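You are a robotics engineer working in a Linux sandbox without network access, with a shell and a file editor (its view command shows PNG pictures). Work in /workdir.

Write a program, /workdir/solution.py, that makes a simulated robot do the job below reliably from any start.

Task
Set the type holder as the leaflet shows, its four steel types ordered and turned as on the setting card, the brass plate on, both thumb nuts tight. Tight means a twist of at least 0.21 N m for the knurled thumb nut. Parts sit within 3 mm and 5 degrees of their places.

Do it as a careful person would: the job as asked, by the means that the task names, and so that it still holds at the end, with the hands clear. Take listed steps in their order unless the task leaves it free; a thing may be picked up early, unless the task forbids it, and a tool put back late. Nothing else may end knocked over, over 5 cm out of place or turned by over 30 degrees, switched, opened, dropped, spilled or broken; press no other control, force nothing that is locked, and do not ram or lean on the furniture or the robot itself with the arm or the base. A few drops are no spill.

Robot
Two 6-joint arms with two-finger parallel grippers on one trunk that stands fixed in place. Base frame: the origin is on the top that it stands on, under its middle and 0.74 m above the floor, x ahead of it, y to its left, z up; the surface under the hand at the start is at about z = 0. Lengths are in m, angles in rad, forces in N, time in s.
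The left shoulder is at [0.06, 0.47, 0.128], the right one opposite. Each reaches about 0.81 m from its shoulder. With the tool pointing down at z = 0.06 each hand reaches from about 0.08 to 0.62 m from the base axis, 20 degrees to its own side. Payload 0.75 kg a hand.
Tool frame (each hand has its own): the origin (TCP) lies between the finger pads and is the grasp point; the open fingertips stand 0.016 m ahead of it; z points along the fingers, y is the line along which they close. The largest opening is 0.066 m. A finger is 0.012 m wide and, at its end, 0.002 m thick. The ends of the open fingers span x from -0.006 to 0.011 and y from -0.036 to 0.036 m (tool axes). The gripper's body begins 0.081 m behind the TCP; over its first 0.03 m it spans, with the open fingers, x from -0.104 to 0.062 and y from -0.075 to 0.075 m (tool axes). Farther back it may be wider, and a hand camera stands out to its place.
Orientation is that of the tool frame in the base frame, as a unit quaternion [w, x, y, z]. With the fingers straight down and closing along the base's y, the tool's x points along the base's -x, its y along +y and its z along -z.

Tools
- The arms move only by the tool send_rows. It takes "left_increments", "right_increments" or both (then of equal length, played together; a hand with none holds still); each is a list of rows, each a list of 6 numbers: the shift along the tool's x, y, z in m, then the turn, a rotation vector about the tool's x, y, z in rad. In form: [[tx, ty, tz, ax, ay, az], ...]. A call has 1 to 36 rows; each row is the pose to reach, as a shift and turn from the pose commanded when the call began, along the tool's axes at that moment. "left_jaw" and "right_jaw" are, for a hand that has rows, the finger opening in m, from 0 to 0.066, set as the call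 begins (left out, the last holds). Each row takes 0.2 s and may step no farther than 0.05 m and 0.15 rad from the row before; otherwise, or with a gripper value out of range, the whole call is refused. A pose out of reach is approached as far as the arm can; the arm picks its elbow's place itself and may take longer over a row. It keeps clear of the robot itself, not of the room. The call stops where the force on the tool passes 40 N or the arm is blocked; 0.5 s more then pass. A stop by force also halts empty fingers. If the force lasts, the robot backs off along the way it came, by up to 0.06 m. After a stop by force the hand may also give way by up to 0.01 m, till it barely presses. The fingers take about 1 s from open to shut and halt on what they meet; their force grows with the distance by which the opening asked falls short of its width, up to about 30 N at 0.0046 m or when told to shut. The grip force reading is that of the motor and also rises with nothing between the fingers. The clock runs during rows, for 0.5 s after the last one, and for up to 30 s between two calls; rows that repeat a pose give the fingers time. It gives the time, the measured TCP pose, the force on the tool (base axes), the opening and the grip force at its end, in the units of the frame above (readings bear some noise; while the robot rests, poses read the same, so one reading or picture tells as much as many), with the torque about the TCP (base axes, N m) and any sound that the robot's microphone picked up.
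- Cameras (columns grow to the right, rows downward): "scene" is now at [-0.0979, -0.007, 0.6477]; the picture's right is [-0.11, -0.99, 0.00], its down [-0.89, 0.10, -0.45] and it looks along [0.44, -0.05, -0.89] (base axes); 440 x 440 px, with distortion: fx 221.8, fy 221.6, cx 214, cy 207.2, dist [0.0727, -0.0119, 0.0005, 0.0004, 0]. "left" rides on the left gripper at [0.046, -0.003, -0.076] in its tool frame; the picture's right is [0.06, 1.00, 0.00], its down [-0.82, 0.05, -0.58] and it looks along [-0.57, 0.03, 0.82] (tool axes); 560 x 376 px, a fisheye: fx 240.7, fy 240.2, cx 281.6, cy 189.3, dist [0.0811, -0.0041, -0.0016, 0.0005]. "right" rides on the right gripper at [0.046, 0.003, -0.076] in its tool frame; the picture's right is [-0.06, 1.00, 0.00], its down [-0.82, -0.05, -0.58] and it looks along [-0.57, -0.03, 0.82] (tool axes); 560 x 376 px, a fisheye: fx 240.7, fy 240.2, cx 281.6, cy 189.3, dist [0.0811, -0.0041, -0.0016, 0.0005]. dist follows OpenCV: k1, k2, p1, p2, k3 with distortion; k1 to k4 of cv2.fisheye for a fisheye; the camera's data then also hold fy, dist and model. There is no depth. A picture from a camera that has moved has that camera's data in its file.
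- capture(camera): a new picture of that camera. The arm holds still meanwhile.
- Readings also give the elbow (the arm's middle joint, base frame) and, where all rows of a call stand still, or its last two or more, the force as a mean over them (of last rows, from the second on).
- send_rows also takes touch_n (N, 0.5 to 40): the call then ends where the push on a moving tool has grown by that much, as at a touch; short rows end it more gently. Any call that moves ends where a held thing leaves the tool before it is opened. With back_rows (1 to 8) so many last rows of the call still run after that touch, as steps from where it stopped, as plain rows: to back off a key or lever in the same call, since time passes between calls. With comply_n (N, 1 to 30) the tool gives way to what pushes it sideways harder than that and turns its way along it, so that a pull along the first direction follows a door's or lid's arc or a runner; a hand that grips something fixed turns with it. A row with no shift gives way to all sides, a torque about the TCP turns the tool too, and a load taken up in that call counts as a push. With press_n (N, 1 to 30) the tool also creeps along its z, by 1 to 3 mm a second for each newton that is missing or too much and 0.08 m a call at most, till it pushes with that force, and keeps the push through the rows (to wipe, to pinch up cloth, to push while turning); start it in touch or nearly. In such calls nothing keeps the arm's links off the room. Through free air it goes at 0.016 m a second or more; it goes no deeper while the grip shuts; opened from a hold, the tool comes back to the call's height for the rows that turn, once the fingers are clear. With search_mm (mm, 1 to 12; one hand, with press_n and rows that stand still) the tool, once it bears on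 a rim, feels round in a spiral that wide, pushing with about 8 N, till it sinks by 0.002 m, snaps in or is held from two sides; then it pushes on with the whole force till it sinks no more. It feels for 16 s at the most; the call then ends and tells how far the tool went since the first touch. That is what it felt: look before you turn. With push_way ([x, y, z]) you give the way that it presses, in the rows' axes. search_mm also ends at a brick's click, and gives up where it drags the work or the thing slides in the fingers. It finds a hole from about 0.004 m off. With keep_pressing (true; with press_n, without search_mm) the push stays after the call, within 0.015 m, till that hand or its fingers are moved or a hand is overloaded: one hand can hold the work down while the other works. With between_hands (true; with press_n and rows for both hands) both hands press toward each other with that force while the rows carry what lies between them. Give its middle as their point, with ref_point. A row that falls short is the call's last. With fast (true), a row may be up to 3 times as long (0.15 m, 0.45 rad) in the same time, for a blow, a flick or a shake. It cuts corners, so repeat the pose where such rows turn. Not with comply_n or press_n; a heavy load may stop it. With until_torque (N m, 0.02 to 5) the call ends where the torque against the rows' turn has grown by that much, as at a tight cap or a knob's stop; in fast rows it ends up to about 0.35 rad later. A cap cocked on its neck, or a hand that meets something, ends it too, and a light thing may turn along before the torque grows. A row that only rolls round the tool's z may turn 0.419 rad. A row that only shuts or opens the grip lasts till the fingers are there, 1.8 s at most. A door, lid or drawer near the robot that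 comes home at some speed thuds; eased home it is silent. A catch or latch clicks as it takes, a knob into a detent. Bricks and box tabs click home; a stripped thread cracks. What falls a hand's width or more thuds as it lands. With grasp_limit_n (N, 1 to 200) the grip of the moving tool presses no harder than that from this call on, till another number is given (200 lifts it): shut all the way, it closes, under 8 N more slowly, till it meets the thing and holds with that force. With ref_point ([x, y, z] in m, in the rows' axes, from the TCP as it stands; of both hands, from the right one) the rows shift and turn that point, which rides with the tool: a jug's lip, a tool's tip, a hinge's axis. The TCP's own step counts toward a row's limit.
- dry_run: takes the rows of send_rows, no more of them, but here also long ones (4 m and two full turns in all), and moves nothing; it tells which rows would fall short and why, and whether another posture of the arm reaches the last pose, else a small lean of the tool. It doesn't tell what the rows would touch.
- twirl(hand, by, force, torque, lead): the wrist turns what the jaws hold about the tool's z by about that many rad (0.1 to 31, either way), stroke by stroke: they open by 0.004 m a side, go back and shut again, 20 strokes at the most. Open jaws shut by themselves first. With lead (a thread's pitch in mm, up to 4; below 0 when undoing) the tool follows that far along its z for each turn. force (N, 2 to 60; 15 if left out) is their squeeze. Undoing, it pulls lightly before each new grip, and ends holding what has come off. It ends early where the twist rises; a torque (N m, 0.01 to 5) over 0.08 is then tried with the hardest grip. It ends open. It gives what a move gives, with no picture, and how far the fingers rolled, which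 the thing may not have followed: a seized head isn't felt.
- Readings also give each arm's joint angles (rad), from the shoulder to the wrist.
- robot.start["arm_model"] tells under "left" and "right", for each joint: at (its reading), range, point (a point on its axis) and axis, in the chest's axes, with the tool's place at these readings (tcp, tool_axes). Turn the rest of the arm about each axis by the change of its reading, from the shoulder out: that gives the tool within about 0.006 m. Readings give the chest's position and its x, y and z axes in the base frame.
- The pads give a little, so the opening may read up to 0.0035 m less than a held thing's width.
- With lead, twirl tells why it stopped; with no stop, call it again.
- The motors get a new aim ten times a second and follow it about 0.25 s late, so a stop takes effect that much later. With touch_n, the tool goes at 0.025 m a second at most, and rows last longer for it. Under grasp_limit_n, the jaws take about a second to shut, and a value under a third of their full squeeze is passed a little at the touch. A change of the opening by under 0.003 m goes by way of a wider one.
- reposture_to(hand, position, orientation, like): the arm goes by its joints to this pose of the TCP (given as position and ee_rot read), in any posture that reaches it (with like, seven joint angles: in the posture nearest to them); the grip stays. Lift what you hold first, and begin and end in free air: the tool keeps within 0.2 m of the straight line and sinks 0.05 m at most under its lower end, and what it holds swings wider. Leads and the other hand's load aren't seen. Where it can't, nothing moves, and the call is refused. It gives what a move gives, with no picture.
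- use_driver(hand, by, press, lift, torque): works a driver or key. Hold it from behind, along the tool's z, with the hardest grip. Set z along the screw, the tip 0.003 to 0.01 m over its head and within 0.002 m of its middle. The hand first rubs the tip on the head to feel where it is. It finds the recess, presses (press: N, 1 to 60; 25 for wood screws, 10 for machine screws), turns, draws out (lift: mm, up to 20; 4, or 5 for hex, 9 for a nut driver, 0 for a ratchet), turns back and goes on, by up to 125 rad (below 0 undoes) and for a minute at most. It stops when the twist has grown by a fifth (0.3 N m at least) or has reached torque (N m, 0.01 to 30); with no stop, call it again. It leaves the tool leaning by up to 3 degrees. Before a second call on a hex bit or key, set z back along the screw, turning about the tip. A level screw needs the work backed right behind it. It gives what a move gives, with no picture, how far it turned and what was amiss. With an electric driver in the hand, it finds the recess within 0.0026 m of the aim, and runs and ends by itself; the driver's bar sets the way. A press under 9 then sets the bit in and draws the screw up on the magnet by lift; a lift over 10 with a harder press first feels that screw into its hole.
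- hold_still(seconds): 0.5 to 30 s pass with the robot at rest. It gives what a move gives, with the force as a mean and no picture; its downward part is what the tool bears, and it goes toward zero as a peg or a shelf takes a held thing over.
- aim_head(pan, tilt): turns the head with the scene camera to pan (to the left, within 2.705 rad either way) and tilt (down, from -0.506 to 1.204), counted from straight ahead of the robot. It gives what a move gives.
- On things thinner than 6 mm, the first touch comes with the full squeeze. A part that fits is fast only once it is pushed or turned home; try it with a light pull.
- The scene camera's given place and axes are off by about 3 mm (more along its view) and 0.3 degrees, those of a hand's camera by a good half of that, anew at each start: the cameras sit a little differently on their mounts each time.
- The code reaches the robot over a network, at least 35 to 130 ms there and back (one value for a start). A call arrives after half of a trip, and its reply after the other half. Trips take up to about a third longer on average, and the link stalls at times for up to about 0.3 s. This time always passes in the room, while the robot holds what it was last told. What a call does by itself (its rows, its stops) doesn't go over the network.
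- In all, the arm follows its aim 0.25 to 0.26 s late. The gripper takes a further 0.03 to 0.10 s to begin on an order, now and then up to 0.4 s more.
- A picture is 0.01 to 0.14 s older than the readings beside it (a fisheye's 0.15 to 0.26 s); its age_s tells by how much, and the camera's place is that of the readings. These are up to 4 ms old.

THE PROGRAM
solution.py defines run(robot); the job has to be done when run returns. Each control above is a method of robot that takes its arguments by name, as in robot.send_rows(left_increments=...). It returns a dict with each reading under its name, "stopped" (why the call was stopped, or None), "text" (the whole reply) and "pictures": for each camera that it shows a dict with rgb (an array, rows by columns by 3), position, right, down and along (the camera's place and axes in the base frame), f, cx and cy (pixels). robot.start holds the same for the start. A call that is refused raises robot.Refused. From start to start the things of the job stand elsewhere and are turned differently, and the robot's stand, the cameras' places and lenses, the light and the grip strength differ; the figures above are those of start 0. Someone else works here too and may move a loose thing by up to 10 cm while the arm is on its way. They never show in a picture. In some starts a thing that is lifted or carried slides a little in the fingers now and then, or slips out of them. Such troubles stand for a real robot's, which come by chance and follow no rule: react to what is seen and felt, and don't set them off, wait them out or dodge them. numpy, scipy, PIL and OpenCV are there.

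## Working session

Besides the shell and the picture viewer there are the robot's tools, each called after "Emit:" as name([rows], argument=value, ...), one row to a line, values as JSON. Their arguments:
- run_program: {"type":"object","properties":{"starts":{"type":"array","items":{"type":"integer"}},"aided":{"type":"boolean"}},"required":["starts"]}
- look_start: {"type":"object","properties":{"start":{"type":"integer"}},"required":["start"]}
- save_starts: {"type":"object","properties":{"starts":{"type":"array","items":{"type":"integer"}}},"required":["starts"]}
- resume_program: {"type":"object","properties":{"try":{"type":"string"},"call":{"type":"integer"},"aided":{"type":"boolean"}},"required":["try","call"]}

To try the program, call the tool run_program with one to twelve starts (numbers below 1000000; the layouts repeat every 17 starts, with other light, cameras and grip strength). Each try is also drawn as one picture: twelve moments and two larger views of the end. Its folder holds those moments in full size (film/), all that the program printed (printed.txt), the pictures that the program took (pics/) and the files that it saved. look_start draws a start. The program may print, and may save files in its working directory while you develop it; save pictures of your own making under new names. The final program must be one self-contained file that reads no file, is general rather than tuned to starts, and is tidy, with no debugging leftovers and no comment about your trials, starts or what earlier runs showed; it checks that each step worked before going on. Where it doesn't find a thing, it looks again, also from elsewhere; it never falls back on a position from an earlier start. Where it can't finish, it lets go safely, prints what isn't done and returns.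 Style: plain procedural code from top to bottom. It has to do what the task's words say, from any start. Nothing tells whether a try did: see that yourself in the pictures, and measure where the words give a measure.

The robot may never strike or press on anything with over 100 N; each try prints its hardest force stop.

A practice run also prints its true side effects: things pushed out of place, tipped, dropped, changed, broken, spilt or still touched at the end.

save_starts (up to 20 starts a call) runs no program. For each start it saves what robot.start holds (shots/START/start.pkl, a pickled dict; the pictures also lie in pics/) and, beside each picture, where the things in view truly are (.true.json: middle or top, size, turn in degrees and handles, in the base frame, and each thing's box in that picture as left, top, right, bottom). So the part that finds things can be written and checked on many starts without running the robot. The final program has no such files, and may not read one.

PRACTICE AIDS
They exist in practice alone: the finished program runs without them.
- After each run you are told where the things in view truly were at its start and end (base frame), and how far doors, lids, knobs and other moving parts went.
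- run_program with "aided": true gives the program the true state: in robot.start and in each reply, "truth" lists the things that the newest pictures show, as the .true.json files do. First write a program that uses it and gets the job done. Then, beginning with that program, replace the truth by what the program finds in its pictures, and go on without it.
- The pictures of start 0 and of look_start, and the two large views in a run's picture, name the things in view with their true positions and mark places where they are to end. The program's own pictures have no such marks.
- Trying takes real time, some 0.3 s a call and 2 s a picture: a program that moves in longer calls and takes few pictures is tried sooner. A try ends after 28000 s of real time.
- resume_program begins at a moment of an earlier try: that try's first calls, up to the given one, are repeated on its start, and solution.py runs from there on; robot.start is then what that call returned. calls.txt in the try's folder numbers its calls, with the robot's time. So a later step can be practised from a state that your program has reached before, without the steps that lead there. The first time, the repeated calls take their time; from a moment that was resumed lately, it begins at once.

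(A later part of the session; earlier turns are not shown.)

```bash
cd /workdir; cat src/25_parts.py src/30_vision.py src/40_looking.py
```

```text
# ---------------------------------------------------------------- the parts
# Each part's origin is under its middle. Turned by zero it stands as in the finished job.

SIGNS = ("K", "4", "3", "7")  # in the leaflet's order, which runs from right to left on the setting card
PITCH = 0.026
POCKETS = dict(zip(SIGNS, (np.arange(4) - 1.5) * PITCH))
STUDS = (-0.086, 0.086)
BLOCK_TOP, POCKET_FLOOR, PAD_TOP, THREAD_START, STUD_TOP = 0.04, 0.024, 0.05, 0.062, 0.0695
SHANK, HEAD, SIGN_TOP = (-0.009, 0.009, -0.009, 0.009, 0, 0.026), (-0.0063, 0.0063, -0.0063, 0.0063, 0.026, 0.04), 0.0425
PLATE_BOX, TRAY_TOP = (-0.016, 0.016, -0.1, 0.1, 0, 0.006), 0.0145
REST = [(-0.023, 0.023, -0.068, 0.068, 0, 0.005), (-0.023, 0.023, -0.068, -0.054, 0, 0.014), (-0.023, 0.023, 0.054, 0.068, 0, 0.014)]
NUT_SEAT = PAD_TOP + PLATE_BOX[5]
NUT_RADIUS, NUT_HEIGHT, COLLAR_RADIUS, COLLAR_HEIGHT = 0.014, 0.015, 0.0089, 0.0034
STROKES = {  # the raised signs, as lines from (x, y) to (x, y) in mm
    "K": [(-5.5, -3.4, 5.5, -3.4), (5.1, 3.9, -1.0, -3.4), (0.8, -0.9, -5.3, 3.8)],
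    "4": [(-5.6, 1.8, 5.8, 1.8), (5.3, 1.8, -1.5, -4.2), (-1.5, 4.5, -1.5, -4.5)],
    "3": [(-5.4, 3.3, 5.4, 3.3), (4.5, 4.2, 4.5, -4.1), (0.0, 3.3, 0.0, -2.3), (-4.4, 4.2, -4.4, -4.1)],
    "7": [(4.5, 4.4, 4.5, -4.1), (4.8, 3.6, -5.4, -1.3)]}
FINGER = np.array([(0.0184, 0.0252, -0.0358), (0.0085, 0.0, 0.0168), (-0.0017, 0.0, 0.0167), (-0.0275, 0.0072, -0.054)])
KNUCKLE = np.array([(-0.034, 0.008, -0.07), (0.0, 0.03, -0.08), (0.0211, 0.0239, -0.0714), (0.0259, 0.024, -0.0612),
                    (0.0296, 0.0237, -0.0562), (0.031, 0.0187, -0.0531), (0.030, 0.012, -0.051), (0.019, 0.021, -0.0275)])


def holder_shape():
    base, body = (-0.0419, 0.0419, -0.125, 0.125, 0, 0.01), (-0.0223, 0.0223, -0.1002, 0.1002, 0.01, BLOCK_TOP)
    pads = [(-0.016, 0.016, y - 0.014, y + 0.014, BLOCK_TOP, PAD_TOP) for y in STUDS]
    studs = [(-0.002, 0.002, y - 0.002, y + 0.002, PAD_TOP, STUD_TOP) for y in STUDS]
    edges = [block(base, side=-1, inner=0, spacing=0.005), block(body, weight=0.5, spacing=0.005)]
    edges += [block(pad, weight=0.4, inner=0.4, spacing=0.005) for pad in pads]
    edges += [mark(square(0, y, BLOCK_TOP, 0.0097), weight=0.6) for y in POCKETS.values()]
    edges += [prism(circle(0, y, PAD_TOP, 0.0026, 10), STUD_TOP, weight=0.4, inner=0.2, spacing=0.004) for y in STUDS]
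    for x in (-0.0332, 0.0332):
        for y in (-0.1166, 0.1166):
            edges += [mark(circle(x, y, 0.0119, 0.0045, 8), side=1), mark(circle(x, y, 0.0119, 0.0017, 6), side=-1)]
    edges.append(mark(oblong(-0.0385, -0.0245, 0.0602, 0.096, 0.01), side=1, channel=RED, spacing=0.004))
    return shape(edges, [base, body] + pads + studs)


def stroke_corners(stroke):
    start, end = np.reshape(stroke, (2, 2)) / 1000
    aside = unit(end - start)[::-1] * (-0.001, 0.001)
    return np.c_[[start - aside, end - aside, end + aside, start + aside], np.full(4, SIGN_TOP)]


def type_shape(sign=None):
    edges = [block(SHANK, spacing=0.002), block(HEAD, side=-1, spacing=0.002)]
    strokes = [stroke_corners(stroke) for stroke in STROKES.get(sign, [])]
    for corners in strokes:
        rim = mark(corners, side=1, weight=0.5, spacing=0.0015)
        covered = [any(cv2.pointPolygonTest(np.float32(1000 * other[:, :2]), tuple(1000 * point[:2]), True) > -0.6
                       for other in strokes if other is not corners) for point in rim]
        edges.append(rim[~np.array(covered)])
    return shape(edges, [SHANK, HEAD, (-0.0055, 0.0055, -0.0045, 0.0045, HEAD[5], SIGN_TOP)])


def plate_shape():
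    edges = [block(PLATE_BOX, side=1, channel=BRASS, spacing=0.004)]
    edges += [mark(square(0, y, PLATE_BOX[5], 0.0073), side=-1, weight=0.6) for y in POCKETS.values()]
    edges += [mark(circle(0, y, PLATE_BOX[5], 0.0035, 10), weight=0.6) for y in STUDS]
    return shape(edges, [PLATE_BOX])


def nut_shape(hole, **options):
    edges = [prism(circle(0, 0, COLLAR_HEIGHT, 0.01375, 24), 0.0145, inner=0, weight=0.5),
             prism(circle(0, 0, 0, COLLAR_RADIUS, 16), COLLAR_HEIGHT, inner=0, weight=0.5),
             mark(circle(0, 0, NUT_HEIGHT, 0.0133, 36)), mark(circle(0, 0, NUT_HEIGHT, hole, 16), **options),
             mark(circle(0, 0, COLLAR_HEIGHT, 0.0136, 36)[::-1]), mark(circle(0, 0, 0, COLLAR_RADIUS, 24)[::-1]),
             mark(circle(0, 0, 0, hole, 16)[::-1], **options)]
    body = [(-x, x, -y, y, COLLAR_HEIGHT, NUT_HEIGHT) for x, y in ((0.0122, 0.0047), (0.0093, 0.0093), (0.0047, 0.0122))]
    return shape(edges, body + [(-0.006, 0.006, -0.006, 0.006, 0, COLLAR_HEIGHT)])


def tray_shape():
    body = (-0.047, 0.047, -0.052, 0.052, 0, TRAY_TOP)
    edges = [block(body, side=1, inner=0, spacing=0.006)]
    edges += [mark(square(x, y, body[5], 0.011), side=-1, spacing=0.006) for x in (-0.0273, 0.0273) for y in (-0.0293, 0.0293)]
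    return shape(edges, [body, (-0.012, 0.012, -0.075, 0.075, 0, 0.007)])


def sheet_shape(half, depth, height):
    """A sheet that leans back, its origin in the middle of its foot."""
    return shape([mark([(0, half, 0), (0, -half, 0), (depth, -half, height), (depth, half, height)], side=1, spacing=0.02)], [])


def finger_shape(opening):
    edges = []
    for side in (1, -1):
        corners = (FINGER + (0, opening / 2, 0)) * (1, side, 1)
        corners[0] += 0.35 * (corners[1] - corners[0])
        corners[3] += 0.2 * (corners[2] - corners[3])
        corners = corners[::side]
        edges += [edge(a, b, (-UP, -UP), side=-1, spacing=0.002)[1:-1] for a, b in zip(corners, corners[1:])]
    return shape(edges, [])


# A type may have fallen; a nut may be tipped on its rim, or overturned. A quarter turn stands the fallen type and
# the tipped nut up, and tips the overturned nut. LYING holds the axes after that turn, given in those before it.
LYING = {name: frame(origin, turn((0, np.pi / 2, 0)))
         for name, origin in dict(fallen=(-0.02, 0, SHANK[1]), tipped=(-0.006, 0, 0.0135), overturned=(-0.0135, 0, 0.009)).items()}
TYPES, NUTS = SIGNS + ("fallen",), ("nut", "tipped", "overturned")
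SHEETS = dict(leaflet=(0.212, 0.15, 0.265), card=(0.151, 0.098, 0.179))
SHAPES = dict(holder=holder_shape(), tray=tray_shape(), rest=shape([block(box) for box in REST], REST),
              plate=plate_shape(), nut=nut_shape(0.00415, weight=1.5), type=type_shape())
SHAPES.update({sign: type_shape(sign) for sign in SIGNS})
SHAPES.update({name: sheet_shape(*size) for name, size in SHEETS.items()})
SHAPES.update(fallen=moved(SHAPES["type"], LYING["fallen"]), tipped=moved(SHAPES["nut"], LYING["tipped"]),
              overturned=moved(SHAPES["nut"], LYING["overturned"] @ LYING["tipped"]),
              collar=shape([mark(circle(0, 0, NUT_HEIGHT, COLLAR_RADIUS, 32))], []))
FROM_AFAR = dict(SHAPES, nut=nut_shape(0.0033, side=-1, weight=2.5))  # the nut's dark bore shows better than its chamfer


# ---------------------------------------------------------------- pictures

def camera_of(picture):
    axes = np.c_[picture["right"], picture["down"], picture["along"]]
    return frame(picture["position"], Rotation.from_matrix(axes).as_matrix())


def project(view, points, pose=np.eye(4)):
    """The pixels at which points are seen; they are given in the axes of the pose."""
    x, y, z = np.moveaxis(apply(inverse(view["camera"]) @ pose, points), -1, 0)
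    k = view["dist"]
    if view["model"] == "fisheye":
        radius = np.hypot(x, y) + 1e-12
        angle = np.minimum(np.arctan2(radius, z), 1.6)
        a = angle * angle
        scale = angle * (1 + a * (k[0] + a * (k[1] + a * (k[2] + a * k[3])))) / radius
        u, v = x * scale, y * scale
    else:
        x, y = x / np.maximum(z, 0.01), y / np.maximum(z, 0.01)
        a = np.minimum(x * x + y * y, 2.5)
        scale = 1 + a * (k[0] + a * (k[1] + a * k[4]))
        u = x * scale + 2 * k[2] * x * y + k[3] * (a + 2 * x * x)
        v = y * scale + k[2] * (a + 2 * y * y) + 2 * k[3] * x * y
    return np.stack([view["f"] * u + view["cx"], view["fy"] * v + view["cy"]], -1)


def view_of(picture, camera):
    """A picture made ready for edge work: the slopes of its brightness, yellowness and redness."""
    rgb = picture["rgb"].astype(np.float32)
    grey = rgb.mean(2)
    mask = np.zeros(grey.shape, np.uint8)
    cv2.circle(mask, (int(picture["cx"]), int(picture["cy"])), int(picture["f"] * (1.13 if picture["model"] == "fisheye" else 2)), 1, -1)
    mask[:2] = mask[-2:] = mask[:, :2] = mask[:, -2:] = 0
    lit = rgb[::4, ::4][grey[::4, ::4] > 0.7 * grey.mean()]
    red, green, blue = cv2.split(rgb * (np.median(lit) / np.median(lit, axis=0)).astype(np.float32))
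    layers = cv2.GaussianBlur(np.dstack([grey, (red + 2 * green) / 3 - blue, red - (green + blue) / 2]), (0, 0), 0.6)
    level = cv2.GaussianBlur(grey, (0, 0), 2.5) + 0.25 * float(np.median(lit))
    slope = [cv2.Scharr(layers, cv2.CV_32F, 1 - k, k) / 32 for k in (0, 1)]
    return dict(picture, camera=camera, mask=mask, grey=grey, slope=slope, level=level, maps={})


def blanked(view, solids, margin=2):
    """The view without what lies in or behind these solids, each given by its corners."""
    mask = view["mask"].copy()
    for corners in solids:
        between = corners[:, None, None] + np.linspace(0, 1, 5)[:, None] * (corners[None, :, None] - corners[:, None, None])
        hull = cv2.convexHull(np.round(project(view, between.reshape(-1, 3))).astype(np.int32))
        cv2.fillPoly(mask, [hull], 0)
        cv2.polylines(mask, [hull], True, 0, 2 * margin)
    return dict(view, mask=mask)


def sample(image, pixels):
    flat = np.asarray(pixels, np.float32).reshape(len(pixels), -1, 2)
    values = cv2.remap(image, flat, None, cv2.INTER_LINEAR, borderMode=cv2.BORDER_REPLICATE)
    return values.reshape(pixels.shape[:-1] + image.shape[2:])


def nearest(view, pixels):
    height, width = view["mask"].shape
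    return np.clip(pixels[..., 1] + 0.5, 0, height - 1).astype(int), np.clip(pixels[..., 0] + 0.5, 0, width - 1).astype(int)


def outline(view, form, pose):
    """The shape's edge points that face the camera and that it doesn't hide itself, with their pixels and normals."""
    eye = apply(inverse(pose), view["camera"][:3, 3])
    edges = form["edges"]
    sight = eye - edges[:, :3]
    facing = ((sight * edges[:, 6:9]).sum(1) > 0) & ((sight * edges[:, 9:12]).sum(1) > 0)
    edges, sight = edges[facing], sight[facing, None] + 1e-9
    a = (form["boxes"][:, 0::2] + 2e-4 - edges[:, None, :3]) / sight
    b = (form["boxes"][:, 1::2] - 2e-4 - edges[:, None, :3]) / sight
    enter, leave = np.minimum(a, b).max(2), np.maximum(a, b).min(2)
    edges = edges[~((leave > np.maximum(enter, 0.002)) & (enter < 1)).any(1)]
    pixels = project(view, edges[:, :3], pose)
    along = unit(project(view, edges[:, :3] + 1e-4 * edges[:, 3:6], pose) - pixels)
    return edges, pixels, along[:, ::-1] * (1, -1)


def strength(contrast):
    contrast = np.maximum(contrast, 0)
    return contrast ** 2 / (contrast ** 2 + 0.025 ** 2)


def match(view, edges, pixels, normals, reach):
    """For each edge point the offset along its normal to the likeliest edge in the picture, and that edge's strength."""
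    offsets = np.arange(-reach - 0.5, reach + 0.51, 0.5)
    spots = pixels[:, None] + offsets[:, None] * normals[:, None]
    tangents = normals[:, None, ::-1] * (1, -1)
    rows, channel = np.arange(len(edges)), edges[:, 13].astype(int)
    slope = sum(sample(view["slope"][k], spots + t * tangents)[rows, :, channel] * normals[:, k:k + 1]
                for k in (0, 1) for t in (-1, 0, 1)) / 3
    slope = np.where(edges[:, 12:13] == 0, np.abs(slope), slope * edges[:, 12:13])
    power = strength(slope / sample(view["level"], spots)) * view["mask"][nearest(view, spots)]
    peak = (slope[:, 1:-1] >= slope[:, :-2]) & (slope[:, 1:-1] > slope[:, 2:])
    merit = peak * power[:, 1:-1] * np.maximum(slope[:, 1:-1], 0) ** 0.3 * np.exp(-(offsets[1:-1] / (0.7 * reach)) ** 2)
    best = merit.argmax(1) + 1
    a, b, c = slope[rows, best - 1], slope[rows, best], slope[rows, best + 1]
    fine = np.clip(0.25 * (a - c) / np.minimum(a - 2 * b + c, -1e-6), -0.25, 0.25)
    return offsets[best] + fine, power[rows, best] * (merit.max(1) > 0)


def fit(view, form, pose, expected, doubt, reaches=(4, 3, 2, 2)):
    """Moves the shape until its edges lie on the picture's, held to the expected pose by the covariance `doubt`.
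    Gives the pose, the share of its edges that was found, and how firmly they fix the pose."""
    prior = np.linalg.inv(doubt)
    score, firmness = 0.0, np.zeros((6, 6))
    for reach in reaches:
        edges, pixels, normals = outline(view, form, pose)
        seen = view["mask"][nearest(view, pixels)] > 0
        if seen.sum() < 10:
            return pose, 0.0, np.zeros((6, 6))
        unseen = edges[~seen, 14].sum()
        edges, pixels, normals = edges[seen], pixels[seen], normals[seen]
        offsets, power = match(view, edges, pixels, normals, reach)
        places = edges[:, :3]
        push = np.array([((project(view, places + 1e-5 * axis, pose) - pixels) * normals).sum(1) for axis in np.eye(3)]).T / 1e-5
        slope = np.c_[push, np.cross(places, push)]
        pull, step = prior @ step_between(expected, pose), np.zeros(6)
        for scale in (0.6, 0.4, 0.3, 0.25):
            weight = edges[:, 14] * power / (1 + ((slope @ step - offsets) / (scale * reach)) ** 2) ** 2
            firmness = (slope.T * weight) @ slope
            step = np.linalg.solve(firmness + prior, (slope.T * weight) @ offsets - pull)
        pose = nudged(pose, step)
        score = (edges[:, 14] * power * np.exp(-(slope @ step - offsets) ** 2)).sum() / (edges[:, 14].sum() + 0.1 * unseen)
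    return pose, score, firmness


def share_shown(view, form, pose):
    """The share of a shape's outline that the picture bears out, in the direction in which it does so least."""
    edges, pixels, normals = outline(view, form, pose)
    offsets, power = match(view, edges, pixels, normals, 2)
    crowd = np.exp(-np.sum((pixels[:, None] - pixels) ** 2, 2) / 2.5 ** 2) * (normals @ normals.T) ** 2
    weighted, seen = normals.T / crowd.sum(1), view["mask"][nearest(view, pixels)]
    found, whole = weighted * seen * power * np.exp(-offsets ** 2) @ normals, weighted * (1 + seen) / 2 @ normals
    return np.linalg.eigvals(np.linalg.solve(whole + 1e-6 * np.eye(2), found)).real.min()


def edge_maps(view, blur):
    """Blurred edge directions as complex numbers: signed for each channel, and last of all unsigned."""
    if blur not in view["maps"]:
        slope = np.moveaxis(view["slope"][0] + 1j * view["slope"][1], 2, 0) / view["level"]
        size = np.abs(slope) + 1e-6
        signed = slope / size * strength(size / 1.5)
        maps = np.concatenate([signed, signed[:1] * slope[:1] / size[:1]]).astype(np.complex64)
        view["maps"][blur] = np.array([cv2.GaussianBlur(m.real, (0, 0), blur) + 1j * cv2.GaussianBlur(m.imag, (0, 0), blur) for m in maps])
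    return view["maps"][blur]


def sweep(view, form, poses, reach, spacing, count=1):
    """Slides the shape over a level grid around each pose. Gives the poses at which its edges agree best with the picture."""
    line = np.arange(-reach, reach + 1e-9, spacing)
    shifts = np.array([(x, y, 0.0) for x in line for y in line])
    maps = edge_maps(view, 0.8 if spacing * view["f"] / distance(poses[len(poses) // 2], view["camera"]) < 3 else 1.8)
    results = []
    for pose in poses:
        edges, _, normals = outline(view, form, pose)
        thin = 1 + len(edges) // 130
        edges, normals = edges[::thin], normals[::thin, 0] - 1j * normals[::thin, 1]
        v, u = nearest(view, project(view, apply(pose, edges[:, :3]) + shifts[:, None]))
        layer = np.where(edges[:, 12] == 0, 3, edges[:, 13]).astype(int)
        seen = view["mask"][v, u] * edges[:, 14]
        agreement = (maps[layer, v, u] * np.where(edges[:, 12] == 0, normals, edges[:, 12]) * normals).real
        scores = (agreement * seen).sum(1) / (seen.sum(1) + 0.2 * edges[:, 14].sum() + 1e-9)
        results.append((scores.max(), shifted(pose, shifts[scores.argmax()])))
    results.sort(key=lambda result: -result[0])
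    return [pose for _, pose in results[:count]]


# ---------------------------------------------------------------- looking

FIXED = np.array([0.0003, 0.0003, 0.0003, 0.001, 0.001, 0.001])
LOOSE = np.array([0.02, 0.02, 0.0003, 0.002, 0.002, 0.3])
ASKEW = np.array([0.02, 0.02, 0.008, 0.1, 0.03, 0.3])


def set_up_camera(hand):
    picture = state["robot"].start["pictures"][hand]
    given = inverse(read_pose(hand)) @ camera_of(picture)
    state[hand].update(given_mount=given, mount=given, mount_score=0.6, last=read_angles(hand))
    measure_mount(hand, picture)


def measure_mount(hand, picture):
    """Measures where the camera sits on the hand from the fingers in its picture, where they show better than before."""
    arm = state[hand]
    view, form = view_of(picture, arm["given_mount"]), finger_shape(reading(hand, "grip_width"))
    starts = [frame((x, y, z)) for x in (-0.003, 0, 0.003) for y in (-0.0015, 0.0015) for z in (-0.003, 0, 0.003)]
    fits = [fit(view, form, start, np.eye(4), np.diag([0.003] * 3 + [0.0001] * 3) ** 2, (6, 4, 3, 2)) for start in starts]
    fingers, score, _ = max(fits, key=lambda result: result[1])
    note("mount", hand, fingers[:3, 3] * 1e3, score)
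    if score > arm["mount_score"]:
        arm.update(mount=inverse(fingers) @ arm["given_mount"], mount_score=score)


def hand_view(hand, picture):
    arm = state[hand]
    view = view_of(picture, arm["mount"])
    for side in (1, -1):
        corners = (np.vstack([FINGER[1:], KNUCKLE]) + (0, reading(hand, "grip_width") / 2, 0)) * (1, side, 1)
        border = np.vstack([np.linspace(a, b, 12) for a, b in zip(corners, np.roll(corners, -1, 0))])
        border = np.round(project(view, border)).astype(np.int32)
        cv2.fillPoly(view["mask"], [border], 0)
        cv2.polylines(view["mask"], [border], True, 0, 6)
    angles = read_angles(hand, camera_of(picture) @ inverse(arm["given_mount"]))
    arm["doubt"] = arm["doubt"] + np.diag([0.002 + 0.008 * min(1.0, np.abs(angles - arm["last"]).max())] * 6) ** 2
    arm["last"] = angles
    return dict(view, hand=hand, angles=angles, camera=forward(hand, angles + arm["offset"])[0] @ arm["mount"])


def snap(hand):
    return hand_view(hand, state["robot"].capture(camera=hand)["pictures"][hand])


def slip_of(view, pose):
    """How a thing seems to shift and turn, along its own axes, with each joint's offset."""
    tool, jacobian = forward(view["hand"], view["angles"] + state[view["hand"]]["offset"])
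    shift = jacobian[:3] + np.cross(jacobian[3:].T, pose[:3, 3] - tool[:3, 3]).T
    return -np.r_[pose[:3, :3].T @ shift, pose[:3, :3].T @ jacobian[3:]]


def sighting(view, form, starts, spread, expected=None, reaches=(4, 3, 2, 2)):
    """The best fit of a shape in a picture, from several first guesses."""
    found = []
    for start in starts:
        prior = start if expected is None else expected
        slip, doubt = None, np.diag(spread + 3 * FIXED) ** 2
        if "hand" in view:
            slip = slip_of(view, prior)
            doubt = slip @ state[view["hand"]]["doubt"] @ slip.T + np.diag(spread) ** 2
        pose, score, firmness = fit(view, form, start, prior, doubt, reaches)
        found.append(dict(pose=pose, score=score, firmness=firmness, expected=prior, doubt=doubt, slip=slip))
    return max(found, key=lambda seen: seen["score"])


def learn(view, seen):
    """Corrects the arm's joint offsets, and the view with them, by a sighting. Gives the thing's pose."""
    arm = state[view["hand"]]
    gain = arm["doubt"] @ seen["slip"].T @ np.linalg.inv(seen["doubt"])
    left = np.linalg.inv(np.linalg.inv(seen["doubt"]) + seen["firmness"])
    arm["offset"] = arm["offset"] + gain @ step_between(seen["expected"], seen["pose"])
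    arm["doubt"] = arm["doubt"] - gain @ (seen["doubt"] - left) @ gain.T
    before = view["camera"]
    view["camera"] = forward(view["hand"], view["angles"] + arm["offset"])[0] @ arm["mount"]
    return view["camera"] @ inverse(before) @ seen["pose"]


def along_holes(poses):
    """These poses, each also with those at which a row of holes looks nearly the same."""
    return [pose @ frame((0, y, 0)) for pose in poses for y in (0, -PITCH, PITCH)]


def search_table(view, name, xs, ys, z, yaws):
    """Looks for a large thing all over a stretch of the table. Gives its pose, or None."""
    tiles = [upright(x, y, z, yaw) for x in np.arange(xs[0] + 0.07, xs[1] + 0.07, 0.14)
             for y in np.arange(ys[0] + 0.07, ys[1] + 0.07, 0.14) for yaw in yaws]
    starts = sweep(view, SHAPES[name], tiles, 0.07, 0.01, 6)
    fits = [fit(view, SHAPES[name], pose, pose, np.diag(LOOSE + FIXED * 3) ** 2, (5, 4, 3, 2, 2))
            for pose in (along_holes(starts) if name == "plate" else starts)]
    pose, score, _ = max(fits, key=lambda result: result[1])
    return upright(*pose[:2, 3], z, yaw_of(pose)) if score > 0.35 else None


def busy_spots(view, solids):
    """Places around the holder where the picture shows something small that is none of the known solids, likeliest first."""
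    xs, ys = state["holder"][0, 3] + np.arange(-0.3, 0.29, 0.002), state["holder"][1, 3] + np.arange(-0.53, 0.53, 0.002)
    pixels = project(view, np.dstack(np.meshgrid(xs, ys, [0.018], indexing="ij")))
    clear = blanked(view, solids, 1)["mask"][nearest(view, pixels)]
    table = cv2.GaussianBlur(np.log(sample(view["grey"], pixels) + 40), (0, 0), 0.8)
    slope = (cv2.Scharr(table, cv2.CV_32F, 1, 0) + 1j * cv2.Scharr(table, cv2.CV_32F, 0, 1)) / 32 * clear
    size = np.abs(slope) + 1e-9
    power = np.maximum(np.sqrt(size) - 0.06, 0)
    doubled = power * (slope / size) ** 2
    total, along, across = [cv2.GaussianBlur(np.float32(layer), (0, 0), 4.5) for layer in (power, doubled.real, doubled.imag)]
    detail = total - 1.1 * np.hypot(along, across)
    peaks = np.argwhere((detail == cv2.dilate(detail, np.ones((11, 11)))) & (detail > 0.008))
    return [np.array([xs[i], ys[j], 0]) for i, j in sorted(peaks, key=lambda peak: -detail[tuple(peak)])]


def small_thing_at(view, spot, reach, kinds):
    """The sighting of whichever kind of thing fits best near a spot."""
    found = []
    for kind in kinds:
        yaws = dict(type=np.arange(5) * np.pi / 10, nut=[0]).get(kind, np.arange(16) * np.pi / 8)
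        starts = sweep(view, FROM_AFAR[kind], [upright(*spot, yaw) for yaw in yaws], reach, 0.002, 2)
        found.append(dict(sighting(view, FROM_AFAR[kind], starts, LOOSE), kind=kind))
    return max(found, key=lambda seen: seen["score"])


def shows_collar(view, pose):
    """Whether a nut that is seen from close by has its collar on top."""
    starts = [pose @ frame((x, y, 0)) for x, y in ((0, 0), (0.002, 0), (-0.002, 0), (0, 0.002), (0, -0.002))]
    score = max(fit(view, SHAPES["collar"], start, pose, np.diag([0.0015, 0.0015] + [0.001] * 4) ** 2, (3, 2))[1] for start in starts)
    note("collar", score)
    return score > 0.41


def drawn_sign(sign, grain):
    drawn = np.zeros((34, 34), np.float32)
    for stroke in STROKES[sign]:
        cv2.fillPoly(drawn, [np.round((stroke_corners(stroke)[:, 1::-1] / grain + 16.5) * 16).astype(np.int32)], 1.0, shift=4)
    return cv2.GaussianBlur(drawn, (0, 0), 1.3)[3:-3, 3:-3]


def read_sign(view, spot, reach, signs=SIGNS, grain=0.0004):
    """Looks for the sign of a type that stands near a spot. Gives the likeness, the sign and the type's pose."""
    half = int(reach / grain)
    line = (np.arange(2 * half + 28) - half - 13.5) * grain
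    grid = np.dstack(np.meshgrid(line, line, [SIGN_TOP], indexing="ij"))
    drawings = {sign: drawn_sign(sign, grain) for sign in signs}
    readings = []
    for yaw in np.arange(9) * np.pi / 18:
        pixels = project(view, grid, upright(*spot, yaw))
        patch, clear = sample(view["grey"], pixels), view["mask"][nearest(view, pixels[13:-14, 13:-14])]
        for sign in signs:
            for quarter in range(4):
                likeness = cv2.matchTemplate(patch, np.rot90(drawings[sign], quarter).copy(), cv2.TM_CCOEFF_NORMED) * clear
                i, j = np.unravel_index(likeness.argmax(), likeness.shape)
                pose = upright(*spot, yaw) @ upright((i - half) * grain, (j - half) * grain, 0, quarter * np.pi / 2)
                readings.append((likeness[i, j], sign, pose))
    return max(readings, key=lambda result: result[0])
```

```bash
cd /workdir; cat src/50_room.py src/60_finding.py
```

```text
# ---------------------------------------------------------------- room to move

TRAVEL_HEIGHT = 0.14
OPEN = 0.05
GRIPPER_BODY = [(-0.026, 0.029, -0.075, 0.075, -0.098, -0.072), (0.045, 0.062, -0.011, 0.011, -0.094, -0.071),  # rail, camera
                (-0.113, -0.06, -0.032, 0.032, -0.134, -0.096), (-0.032, 0.032, -0.032, 0.032, -0.23, -0.12)]  # bracket, wrist


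def robot_solids():
    """The head's post and the arms' feet, as poses with boxes."""
    solids = [(frame((0, 0, 0.06), turn((0, -0.3, 0))), [(-0.022, 0.022, -0.022, 0.022, 0, 0.45)])]
    for yaw in np.arange(4) * np.pi / 4:
        solids.append((upright(0, 0, 0, yaw), [(-0.043, 0.043, -0.018, 0.018, 0, 0.04), (-0.03, 0.03, -0.012, 0.012, 0, 0.08)]))
        solids += [(upright(*state[hand]["point"][0][:2], 0, yaw), [(-0.104, 0.104, -0.043, 0.043, 0, 0.012),
                                                                    (-0.066, 0.066, -0.027, 0.027, 0, 0.08)]) for hand in HANDS]
    mount = [(-0.22, 0, -0.09, 0.09, 0, 0.02), (-0.22, 0, -0.07, 0.07, 0, 0.08)]
    return solids + [(frame(state[hand]["point"][0] * (1, 1, 0)), mount) for hand in HANDS]


def sheet_solid(name, pose):
    half, depth, height = SHEETS[name]
    return pose @ frame(axes=turn((0, np.arctan2(depth, height), 0))), [(0, 0.06, -half, half, 0, np.hypot(depth, height))]


def shape_of(thing):
    return SHAPES[thing["name"]]


def solids(*but):
    """All that is known to stand on the table."""
    return state["fixed"] + [(thing["pose"], shape_of(thing)["boxes"]) for thing in state["things"] + state["done"]
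                             if not any(thing is other for other in but)]


def assembly():
    """The holder with what is set on it so far."""
    parts = [moved(shape_of(thing), inverse(state["holder"]) @ thing["pose"]) for thing in state["done"]]
    for part, thing in zip(parts, state["done"]):
        part["edges"] = part["edges"][:0 if thing["name"] != "plate" else None]
    return joined(SHAPES["holder"], *parts)


def hulls(these):
    return [apply(pose, corners_of([box])) for pose, boxes in these for box in boxes]


@lru_cache(maxsize=16)
def gripper_points(opening):
    """Points on the fingers and on the gripper's body, in the tool's axes."""
    points = []
    for rise in np.r_[np.arange(0, 0.04, 0.004), 0.046, 0.055, 0.07]:
        front, back, thick = -0.003 - 0.37 * rise, 0.009 + 0.19 * rise, 0.002 + 0.44 * min(rise, 0.055)
        for x, y in ((front, 0), (front, 0.5 * thick), ((front + back) / 2, 0), ((front + back) / 2, 0.8 * thick), (back, 0), (back, thick)):
            points += [(x, side * (opening / 2 + y), 0.0168 - rise) for side in (1, -1)]
    for box in GRIPPER_BODY:
        lines = [np.linspace(low, high, 2 + int((high - low) / 0.03)) for low, high in zip(box[0::2], box[1::2])]
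        points += [(x, y, z) for x in lines[0] for y in lines[1] for z in lines[2] if x in box[:2] or y in box[2:4] or z == box[5]]
    return np.array(points)


def clearance(points, these):
    """How far the nearest of the points keeps from the solids."""
    least = 1.0
    for pose, boxes in these:
        boxes = np.array(boxes)
        local = apply(inverse(pose), points)[:, None]
        outside = np.maximum(boxes[:, 0::2] - local, local - boxes[:, 1::2])
        least = min(least, (np.linalg.norm(np.maximum(outside, 0), axis=2) + np.minimum(outside.max(2), 0)).min())
    return least


def at_ease(hand, angles, spare):
    """Whether the wrist stays bent its usual way and off the waist's axis, and the elbow stays over the table."""
    elbow, wrist = joint_at(hand, angles, 2), joint_at(hand, angles, 4) - state[hand]["point"][0]
    return angles[4] > 0.2 + spare and abs(elbow[1]) < 0.63 - spare / 10 and np.hypot(*wrist[:2]) > 0.065 + spare / 10


def posture(hand, pose, spare=0.1):
    """Joint angles for a pose that lies within the arm's reach, with so much to spare; else None."""
    arm = state[hand]
    if np.linalg.norm(pose[:3, 3] - 0.205 * pose[:3, 2] - arm["point"][1]) > 0.62:
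        return None
    angles = solve(hand, pose)
    if angles is None or angles[2] < 0.35 + spare or not at_ease(hand, angles, spare):
        return None
    inside = np.abs(angles - arm["offset"] - arm["range"].mean(1)) < np.ptp(arm["range"], axis=1) / 2 - 0.02 - spare / 2
    return angles if inside.all() else None


def within_reach(hand, pose):
    """The pose, leaned outward or inward as far as the arm needs to get there; None where that doesn't help."""
    axis = unit(np.cross(pose[:3, 3] - state[hand]["point"][0], UP))
    for lean in sorted(np.arange(-8, 9) * 0.08, key=abs):
        leaned = frame(pose[:3, 3], turn(axis * lean) @ pose[:3, :3])
        if posture(hand, leaned, 0.05) is not None:
            return leaned
    return None


def raised(hand, pose, height=TRAVEL_HEIGHT):
    return within_reach(hand, shifted(pose, UP * max(0, height - pose[2, 3])))


def tool_over(x, y, z, yaw):
    return frame((x, y, z), turn((0, 0, yaw)) @ DOWN)


def bearing(hand, point):
    """The tool's yaw at which the wrist is not rolled."""
    away = np.asarray(point)[:2] - state[hand]["point"][0][:2]
    return np.arctan2(away[1], away[0])


def rolled(hand, point, roll):
    """The tool's pose at a point, pointing down, with the wrist at that angle."""
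    return tool_over(*point, bearing(hand, point) - roll)


def course(hand, route):
    """Poses along a route from where the tool is, closely spaced."""
    stations = [read_angles(hand) + state[hand]["offset"]] + [solve(hand, pose) for pose in route]
    poses = []
    for start, end in zip(stations, stations[1:]):
        poses += path_between(hand, start, end, np.linspace(0, 1, 2 + int(np.abs(end - start).max() / 0.25))[1:])
    return poses


def objection(hand, poses):
    """What speaks against the arm going through these poses; empty where nothing does."""
    poses = [poses[i] for i in np.unique(np.linspace(0, len(poses) - 1, 36).round().astype(int))]
    angles, read = read_angles(hand) + state[hand]["offset"], []
    for pose in poses:
        angles = solve(hand, pose, angles)
        if angles is None or not at_ease(hand, angles, -0.06):
            return "out of reach"
        read.append(forward(hand, angles - state[hand]["offset"])[0])
    try:
        text = state["robot"].dry_run(**{hand + "_increments": rows_to(read_pose(hand), read)})["text"]
    except state["robot"].Refused as refusal:
        return str(refusal)
    note("dry run:", len(poses), text[28:150]) if "fall short" in text else 0
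    return text if "fall short" in text else ""


def routes(hand, goal):
    """Ways to a pose through the free space over the table, the plainest first."""
    here = tool_pose(hand)
    for height in (TRAVEL_HEIGHT, TRAVEL_HEIGHT + 0.06):
        first = [] if here[2, 3] > height - 0.015 else [raised(hand, here, height)]
        last = [raised(hand, goal, height), goal] if goal[2, 3] < height - 0.001 else [goal]
        if any(pose is None for pose in first + last):
            continue
        yield first + last
        for x, y in ((0.21, 0.2), (0.17, 0.25), (0.24, 0.08), (0.27, 0.3), (0.06, 0.24)):
            place = (x, np.sign(state[hand]["point"][0][1]) * y, height)
            yield first + [rolled(hand, place, roll_in(hand, angles)) for angles in (read_angles(hand), solve(hand, last[0]))] + last


def free_route(hand, goal, jaw=None):
    """A way to a pose on which the tool, and what it holds, touch nothing; None where there is none."""
    if goal is None or posture(hand, goal, 0) is None:
        return None
    held = state[hand]["held"]
    points = gripper_points(max(jaw or 0, round(reading(hand, "grip_width"), 3)))
    if held:
        points = np.vstack([points, apply(held["in_hand"], shape_of(held)["edges"][::9, :3])])
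    around = solids()
    least = np.clip(clearance(apply(shifted(tool_pose(hand), UP * max(0, TRAVEL_HEIGHT - tool_pose(hand)[2, 3])), points), around) - 0.002, 0, 0.008)
    for route in routes(hand, goal):
        poses = course(hand, route)
        if all(clearance(apply(pose, points), around) > least for pose in poses if pose[2, 3] > TRAVEL_HEIGHT - 0.02):
            against = objection(hand, poses)
            if not against:
                return route
            if "no clear posture" in against:
                break
    return None


def follow(hand, route, jaw=None):
    for pose in route:
        last = pose is route[-1]
        stopped = move(hand, pose, rest=2 * last, jaw=jaw if last or pose is not route[0] else None)
        if stopped:
            raise Trouble("the %s arm was stopped on its way (%s)" % (hand, stopped))


def travel(hand, goal, jaw=None):
    route = free_route(hand, goal, jaw)
    if not route:
        raise Trouble("the %s arm has no free way" % hand)
    follow(hand, route, jaw)


def park(hand):
    x, y = state[hand]["point"][0][:2] + (0.16, 0)
    if np.linalg.norm(tool_pose(hand)[:3, 3] - (x, y, 0.3)) > 0.04:
        travel(hand, tool_over(x, y, 0.3, 0))


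def use(hand):
    """Gets the other arm out of this one's way."""
    park(HANDS[hand == "left"])


def can_get_to(hand, pose, spare=0.006):
    """Whether the robot lets the tool come down to a pose, with a little to spare."""
    use(hand)
    return free_route(hand, shifted(pose, -spare * UP)) is not None


# ---------------------------------------------------------------- finding things

HEAD_POSES = ((0.0, 1.1), (0.3, 0.95), (-0.3, 0.95))
DOUBTFUL, SURE = 0.22, 0.37  # shares of a thing's outline that a close look shows


def scene_view(pan, tilt):
    for hand in HANDS:
        park(hand)
    if np.abs(np.subtract(state["reply"]["head pan, tilt"], (pan, tilt))).max() > 0.02:
        state["robot"].aim_head(pan=pan, tilt=tilt)
        state["reply"] = state["robot"].hold_still(seconds=0.5)
    picture = state["robot"].capture(camera="scene")["pictures"]["scene"]
    arms = [corners_of([(-0.15, 0.12, y - 0.06, y + 0.06, 0, 0.45)]) for y in (state[hand]["point"][0][1] for hand in HANDS)]
    return blanked(view_of(picture, camera_of(picture)), arms)


def tall_solids():
    return [solid for solid in state["fixed"] if solid[1][0][5] > 0.15]


def without_sheets(view):
    return blanked(view, hulls(tall_solids()))


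def find_fixtures():
    """Finds the leaflet, the card, the holder, the tray and the plate on its rest with the scene camera."""
    wanted = dict(leaflet=((0.2, 0.6), (-0.45, 0.45), 0, np.arange(-0.5, 0.51, 0.1)),
                  card=((0.2, 0.6), (-0.45, 0.45), 0, np.arange(-0.5, 0.51, 0.1)),
                  holder=((0.05, 0.4), (-0.2, 0.3), 0, np.arange(-0.2, 0.21, 0.1)),
                  tray=((0.05, 0.4), (0.0, 0.5), 0, [-0.15, 0, 0.15]),
                  plate=((-0.05, 0.45), (-0.45, 0.2), REST[1][5], np.arange(-1.5, 1.6, 0.2)))
    for head_pose in HEAD_POSES:
        view = scene_view(*head_pose)
        for name in list(wanted):
            pose = search_table(without_sheets(view), name, *wanted[name])
            if pose is None:
                continue
            del wanted[name]
            state[name] = pose
            if name in SHEETS:
                state["fixed"].append(sheet_solid(name, pose))
            elif name == "plate":
                state["things"].append(dict(name="plate", pose=pose))
                state["rest"] = levelled(pose, 0)
                state["fixed"].append((state["rest"], REST))
            else:
                state["fixed"].append((pose, SHAPES[name]["boxes"]))
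        if not wanted:
            break
    note("fixtures missing", list(wanted)) if wanted else 0
    if "holder" in wanted or "plate" in wanted:
        raise Trouble("the holder or the plate was not found")
    return view


def calibrate(hand):
    """Learns the arm's joint offsets from a look along the holder."""
    use(hand)
    holder, side = state["holder"], np.sign(state[hand]["point"][0][1])
    doubt = state[hand]["doubt"]
    for along, height in ((0.085, 0.15), (0.12, 0.19), (0.06, 0.2)):
        x, y, _ = apply(holder, (0, side * along, 0))
        travel(hand, within_reach(hand, tool_over(max(x, 0.14), y, height, -side * np.pi / 2)), jaw=OPEN)
        picture = state["robot"].capture(camera=hand)["pictures"][hand]
        measure_mount(hand, picture)
        view = hand_view(hand, picture)
        guesses = [holder @ upright(0, 0, z, yaw) for yaw in np.arange(-0.1, 0.11, 0.05) for z in (-0.008, 0, 0.008)]
        seen = sighting(view, SHAPES["holder"], sweep(view, SHAPES["holder"], guesses, 0.036, 0.003, 4), FIXED, holder, (12, 8, 6, 4, 3, 2, 2))
        note("calibrate", hand, mm(step_between(holder, seen["pose"])), seen["score"])
        if seen["score"] > 0.5:
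            learn(view, seen)
            state[hand]["doubt"] = doubt
            learn(view, sighting(view, SHAPES["holder"], [holder], FIXED, holder))
            return
    raise Trouble("the %s hand's camera did not find the holder" % hand)


def hover_over(spot, height, roll):
    """Takes the nearer hand over a spot, so that its camera sees what is there. Gives the hand, or None."""
    for lean in (0, 0.25, 0.5):
        for hand in sorted(HANDS, key=lambda hand: np.linalg.norm(spot[:2] - state[hand]["point"][0][:2])):
            yaw = bearing(hand, spot)
            for more in (0, 0.8, -0.8, 1.6, -1.6):
                axes = turn((0, 0, yaw)) @ turn((0, -lean, 0)) @ turn((0, 0, roll + more)) @ DOWN
                pose = frame(spot - height * axes[:, 2], axes)
                if posture(hand, pose, 0.05) is not None and clearance(apply(pose, gripper_points(OPEN)), solids()) > 0.02:
                    use(hand)
                    route = free_route(hand, pose, OPEN)
                    if route:
                        follow(hand, route, OPEN)
                        return hand
    return None


def loose(*names):
    return [thing for thing in state["things"] if thing["name"] in names]


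def forget(thing):
    state["things"] = [other for other in state["things"] if other is not thing]


def lacking(names):
    """How many of the types, the nuts or the plate are not accounted for."""
    number = {TYPES: len(SIGNS), NUTS: len(STUDS)}.get(names, 1)
    return number - sum(thing["name"] in names for thing in state["things"] + state["done"])


def small_things_lack():
    return lacking(TYPES) > 0 or lacking(NUTS) > 0


def enter(name, pose, score):
    """Notes a loose thing in place of its older entry; where that makes one too many, the least certain is dropped."""
    for thing in loose(*TYPES, *NUTS):
        if thing["name"] == name and name in SIGNS or distance(thing["pose"], pose) < 0.015:
            forget(thing)
    state["things"].append(dict(name=name, pose=pose, score=score))
    for names in (TYPES, NUTS):
        if lacking(names) < 0 and loose(*names):
            forget(min(loose(*names), key=lambda thing: thing["score"] + (thing["name"] in SIGNS)))


def without_edges(view, name):
    """The view without a fixture's edges, which would pass for those of a part that lies on it."""
    form, mask = assembly() if name == "holder" else SHAPES[name], view["mask"].copy()
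    pose = sighting(view, form, [state[name]] + sweep(view, form, [state[name]], 0.012, 0.0015), LOOSE)["pose"]
    edges = outline(view, form, pose)[0][:, None]
    ends = project(view, edges[..., :3] + [[-0.003], [0.003]] * edges[..., 3:6], pose)
    return dict(view, mask=cv2.polylines(mask, np.round(ends).astype(np.int32), False, 0, 4))


def judged(view, kind, start):
    """The sighting of a type or nut, scored by how much of its outline shows."""
    seen = sighting(view, FROM_AFAR[kind], [start], LOOSE)
    return dict(seen, kind=kind, score=share_shown(view, FROM_AFAR[kind], seen["pose"]))


def examine(view, spot, fixture=None, reach=0.026):
    """The sighting of the type or nut that a hand's picture shows near a spot, on the table or on a fixture."""
    low = hulls(solid for solid in solids() if solid[1][0][5] < 0.035 and distance(solid[0], frame(spot)) < 0.25)
    clear = blanked(view, [hull for hull in low if hull[:, 2].max() > spot[2] + 0.002], 0)
    unset = [sign for sign in SIGNS if all(thing["name"] != sign for thing in state["done"])]
    likeness, sign, pose = read_sign(clear, spot, reach, unset) if unset else (0, None, None)
    sights = [judged(clear, sign, pose)] if likeness > 0.8 else []
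    if not sights or sights[0]["score"] < SURE:
        clear = without_edges(clear, fixture) if fixture else clear
        for kind in ("nut", "fallen") + ("tipped",) * (lacking(NUTS) > 0 and not fixture):
            guesses = [upright(*spot, yaw) for yaw in np.arange(1 if kind == "nut" else 32) * np.pi / 16]
            sights += [judged(clear, kind, start) for start in sweep(clear, FROM_AFAR[kind], guesses, reach, 0.002, 6)]
    note("examine", spot * 1e3, max(sights, key=lambda seen: seen["score"])["kind"], max(seen["score"] for seen in sights), sign, float(likeness))
    return max(sights, key=lambda seen: seen["score"])


def look_at(spot, height=0.13, roll=0.0, fixture=None):
    """Looks closely at a spot and notes the thing there. A doubtful sight has to be borne out from another side."""
    sights = []
    for more in (0, 1.2, -1.2):
        hand = hover_over(spot, height, roll + more)
        if not hand:
            return
        view = snap(hand)
        seen = examine(view, spot, fixture)
        support = [other["score"] for other in sights if other["kind"] == seen["kind"] and distance(other["pose"], seen["pose"]) < 0.008]
        if seen["score"] + max(support, default=0) / 4 > SURE:
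            return enter(seen["kind"], levelled(learn(view, seen), spot[2]), seen["score"])
        sights.append(seen)
        best = max(sights, key=lambda one: one["score"])
        if best["score"] < DOUBTFUL:
            return
        spot = np.r_[best["pose"][:2, 3], spot[2]]


def find_small_things(view, checked, height=0.13, roll=0.0):
    """Looks closely at each likely spot in a picture that is not yet checked, until all types and nuts are known."""
    clear = blanked(view, hulls(solids()), 0)
    spots = [spot for spot in busy_spots(view, hulls(solids())) if "hand" not in view or distance(frame(spot), view["camera"]) < 0.36]
    for seen in [small_thing_at(clear, spot, 0.024, ("type", "fallen", "nut")) for spot in spots[:12]]:
        spot = seen["pose"][:3, 3] * (1, 1, 0)
        free = clearance([spot + 0.01 * UP], solids()) > 0.004 and clearance([spot + 0.01 * UP], tall_solids()) > 0.025
        note("spot", spot * 1e3, seen["kind"], seen["score"], free)
        if small_things_lack() and seen["score"] > 0.4 and free and all(np.linalg.norm(spot - other) > 0.012 for other in checked):
            checked.append(spot)
            look_at(spot, height, roll)


def survey(checked):
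    """Looks over the table with the hands' cameras, around the holder first."""
    for offset in sorted(((x, y, 0) for x in (-0.13, 0, 0.13) for y in np.arange(-0.35, 0.36, 0.14)), key=np.linalg.norm):
        place = apply(state["holder"], offset)
        hand = small_things_lack() and hover_over(place, 0.2, 0.0)
        if hand:
            note("survey", place * 1e3)
            find_small_things(snap(hand), checked)


def search_tops():
    """Looks for what may have come to lie on the tray, on the holder or on the plate's rest."""
    covered = any(thing["name"] == "plate" for thing in state["done"])
    middle, end = (POCKET_FLOOR + SIGN_TOP, NUT_SEAT) if covered else (BLOCK_TOP, PAD_TOP)
    tops = [("tray", square(0, 0, TRAY_TOP, 0.025))] * ("tray" in state)
    tops += [("holder", [(0, side * 0.018, middle), (0, side * 0.05, middle), (0, side * 0.08, end)]) for side in (1, -1)]
    tops += [("rest", [(0, y, REST[0][5]) for y in (-0.035, 0, 0.035)])] * covered
    for fixture, spots in tops:
        spots = apply(state[fixture], spots)
        hand = small_things_lack() and hover_over(spots.mean(0), 0.14, 0.0)
        if hand:
            view = snap(hand)
            for seen, spot in sorted(((examine(view, spot, fixture), spot) for spot in spots), key=lambda one: -one[0]["score"])[:2]:
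                if seen["score"] > DOUBTFUL and small_things_lack():
                    look_at(np.r_[seen["pose"][:2, 3], spot[2]], fixture=fixture)


def find_plate(view):
    """Looks for a plate that has left its place. One of its ends may lie on something."""
    pose = search_table(without_sheets(view), "plate", (-0.05, 0.5), (-0.5, 0.4), 0.005, np.arange(-1.5, 1.6, 0.2))
    if pose is not None:
        state["things"].append(dict(name="plate", pose=pose, askew=True))


def missing():
    return sum(max(0, lacking(names)) for names in (TYPES, NUTS, ("plate",)))


def search():
    """Looks for whatever is missing, each time from elsewhere."""
    for attempt, head_pose in enumerate(HEAD_POSES):
        if not missing():
            break
        note("search", missing(), attempt)
        view, checked = scene_view(*head_pose), []
        if lacking(("plate",)):
            find_plate(view)
        if small_things_lack():
            find_small_things(view, checked, (0.13, 0.11, 0.15)[attempt], (0, 0.7, -0.7)[attempt])
        if not attempt:
            search_tops()
            survey(checked)
    state["unfound"] = missing()


def find(*names):
    """The loose things with these names. Whatever has gone missing is looked for first, as it may lie in the way."""
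    if missing() > state["unfound"] or not loose(*names):
        search()
    if not loose(*names):
        state["things"] = loose("plate")
        raise Trouble("the %s was not found" % names[0])
    return loose(*names)
```

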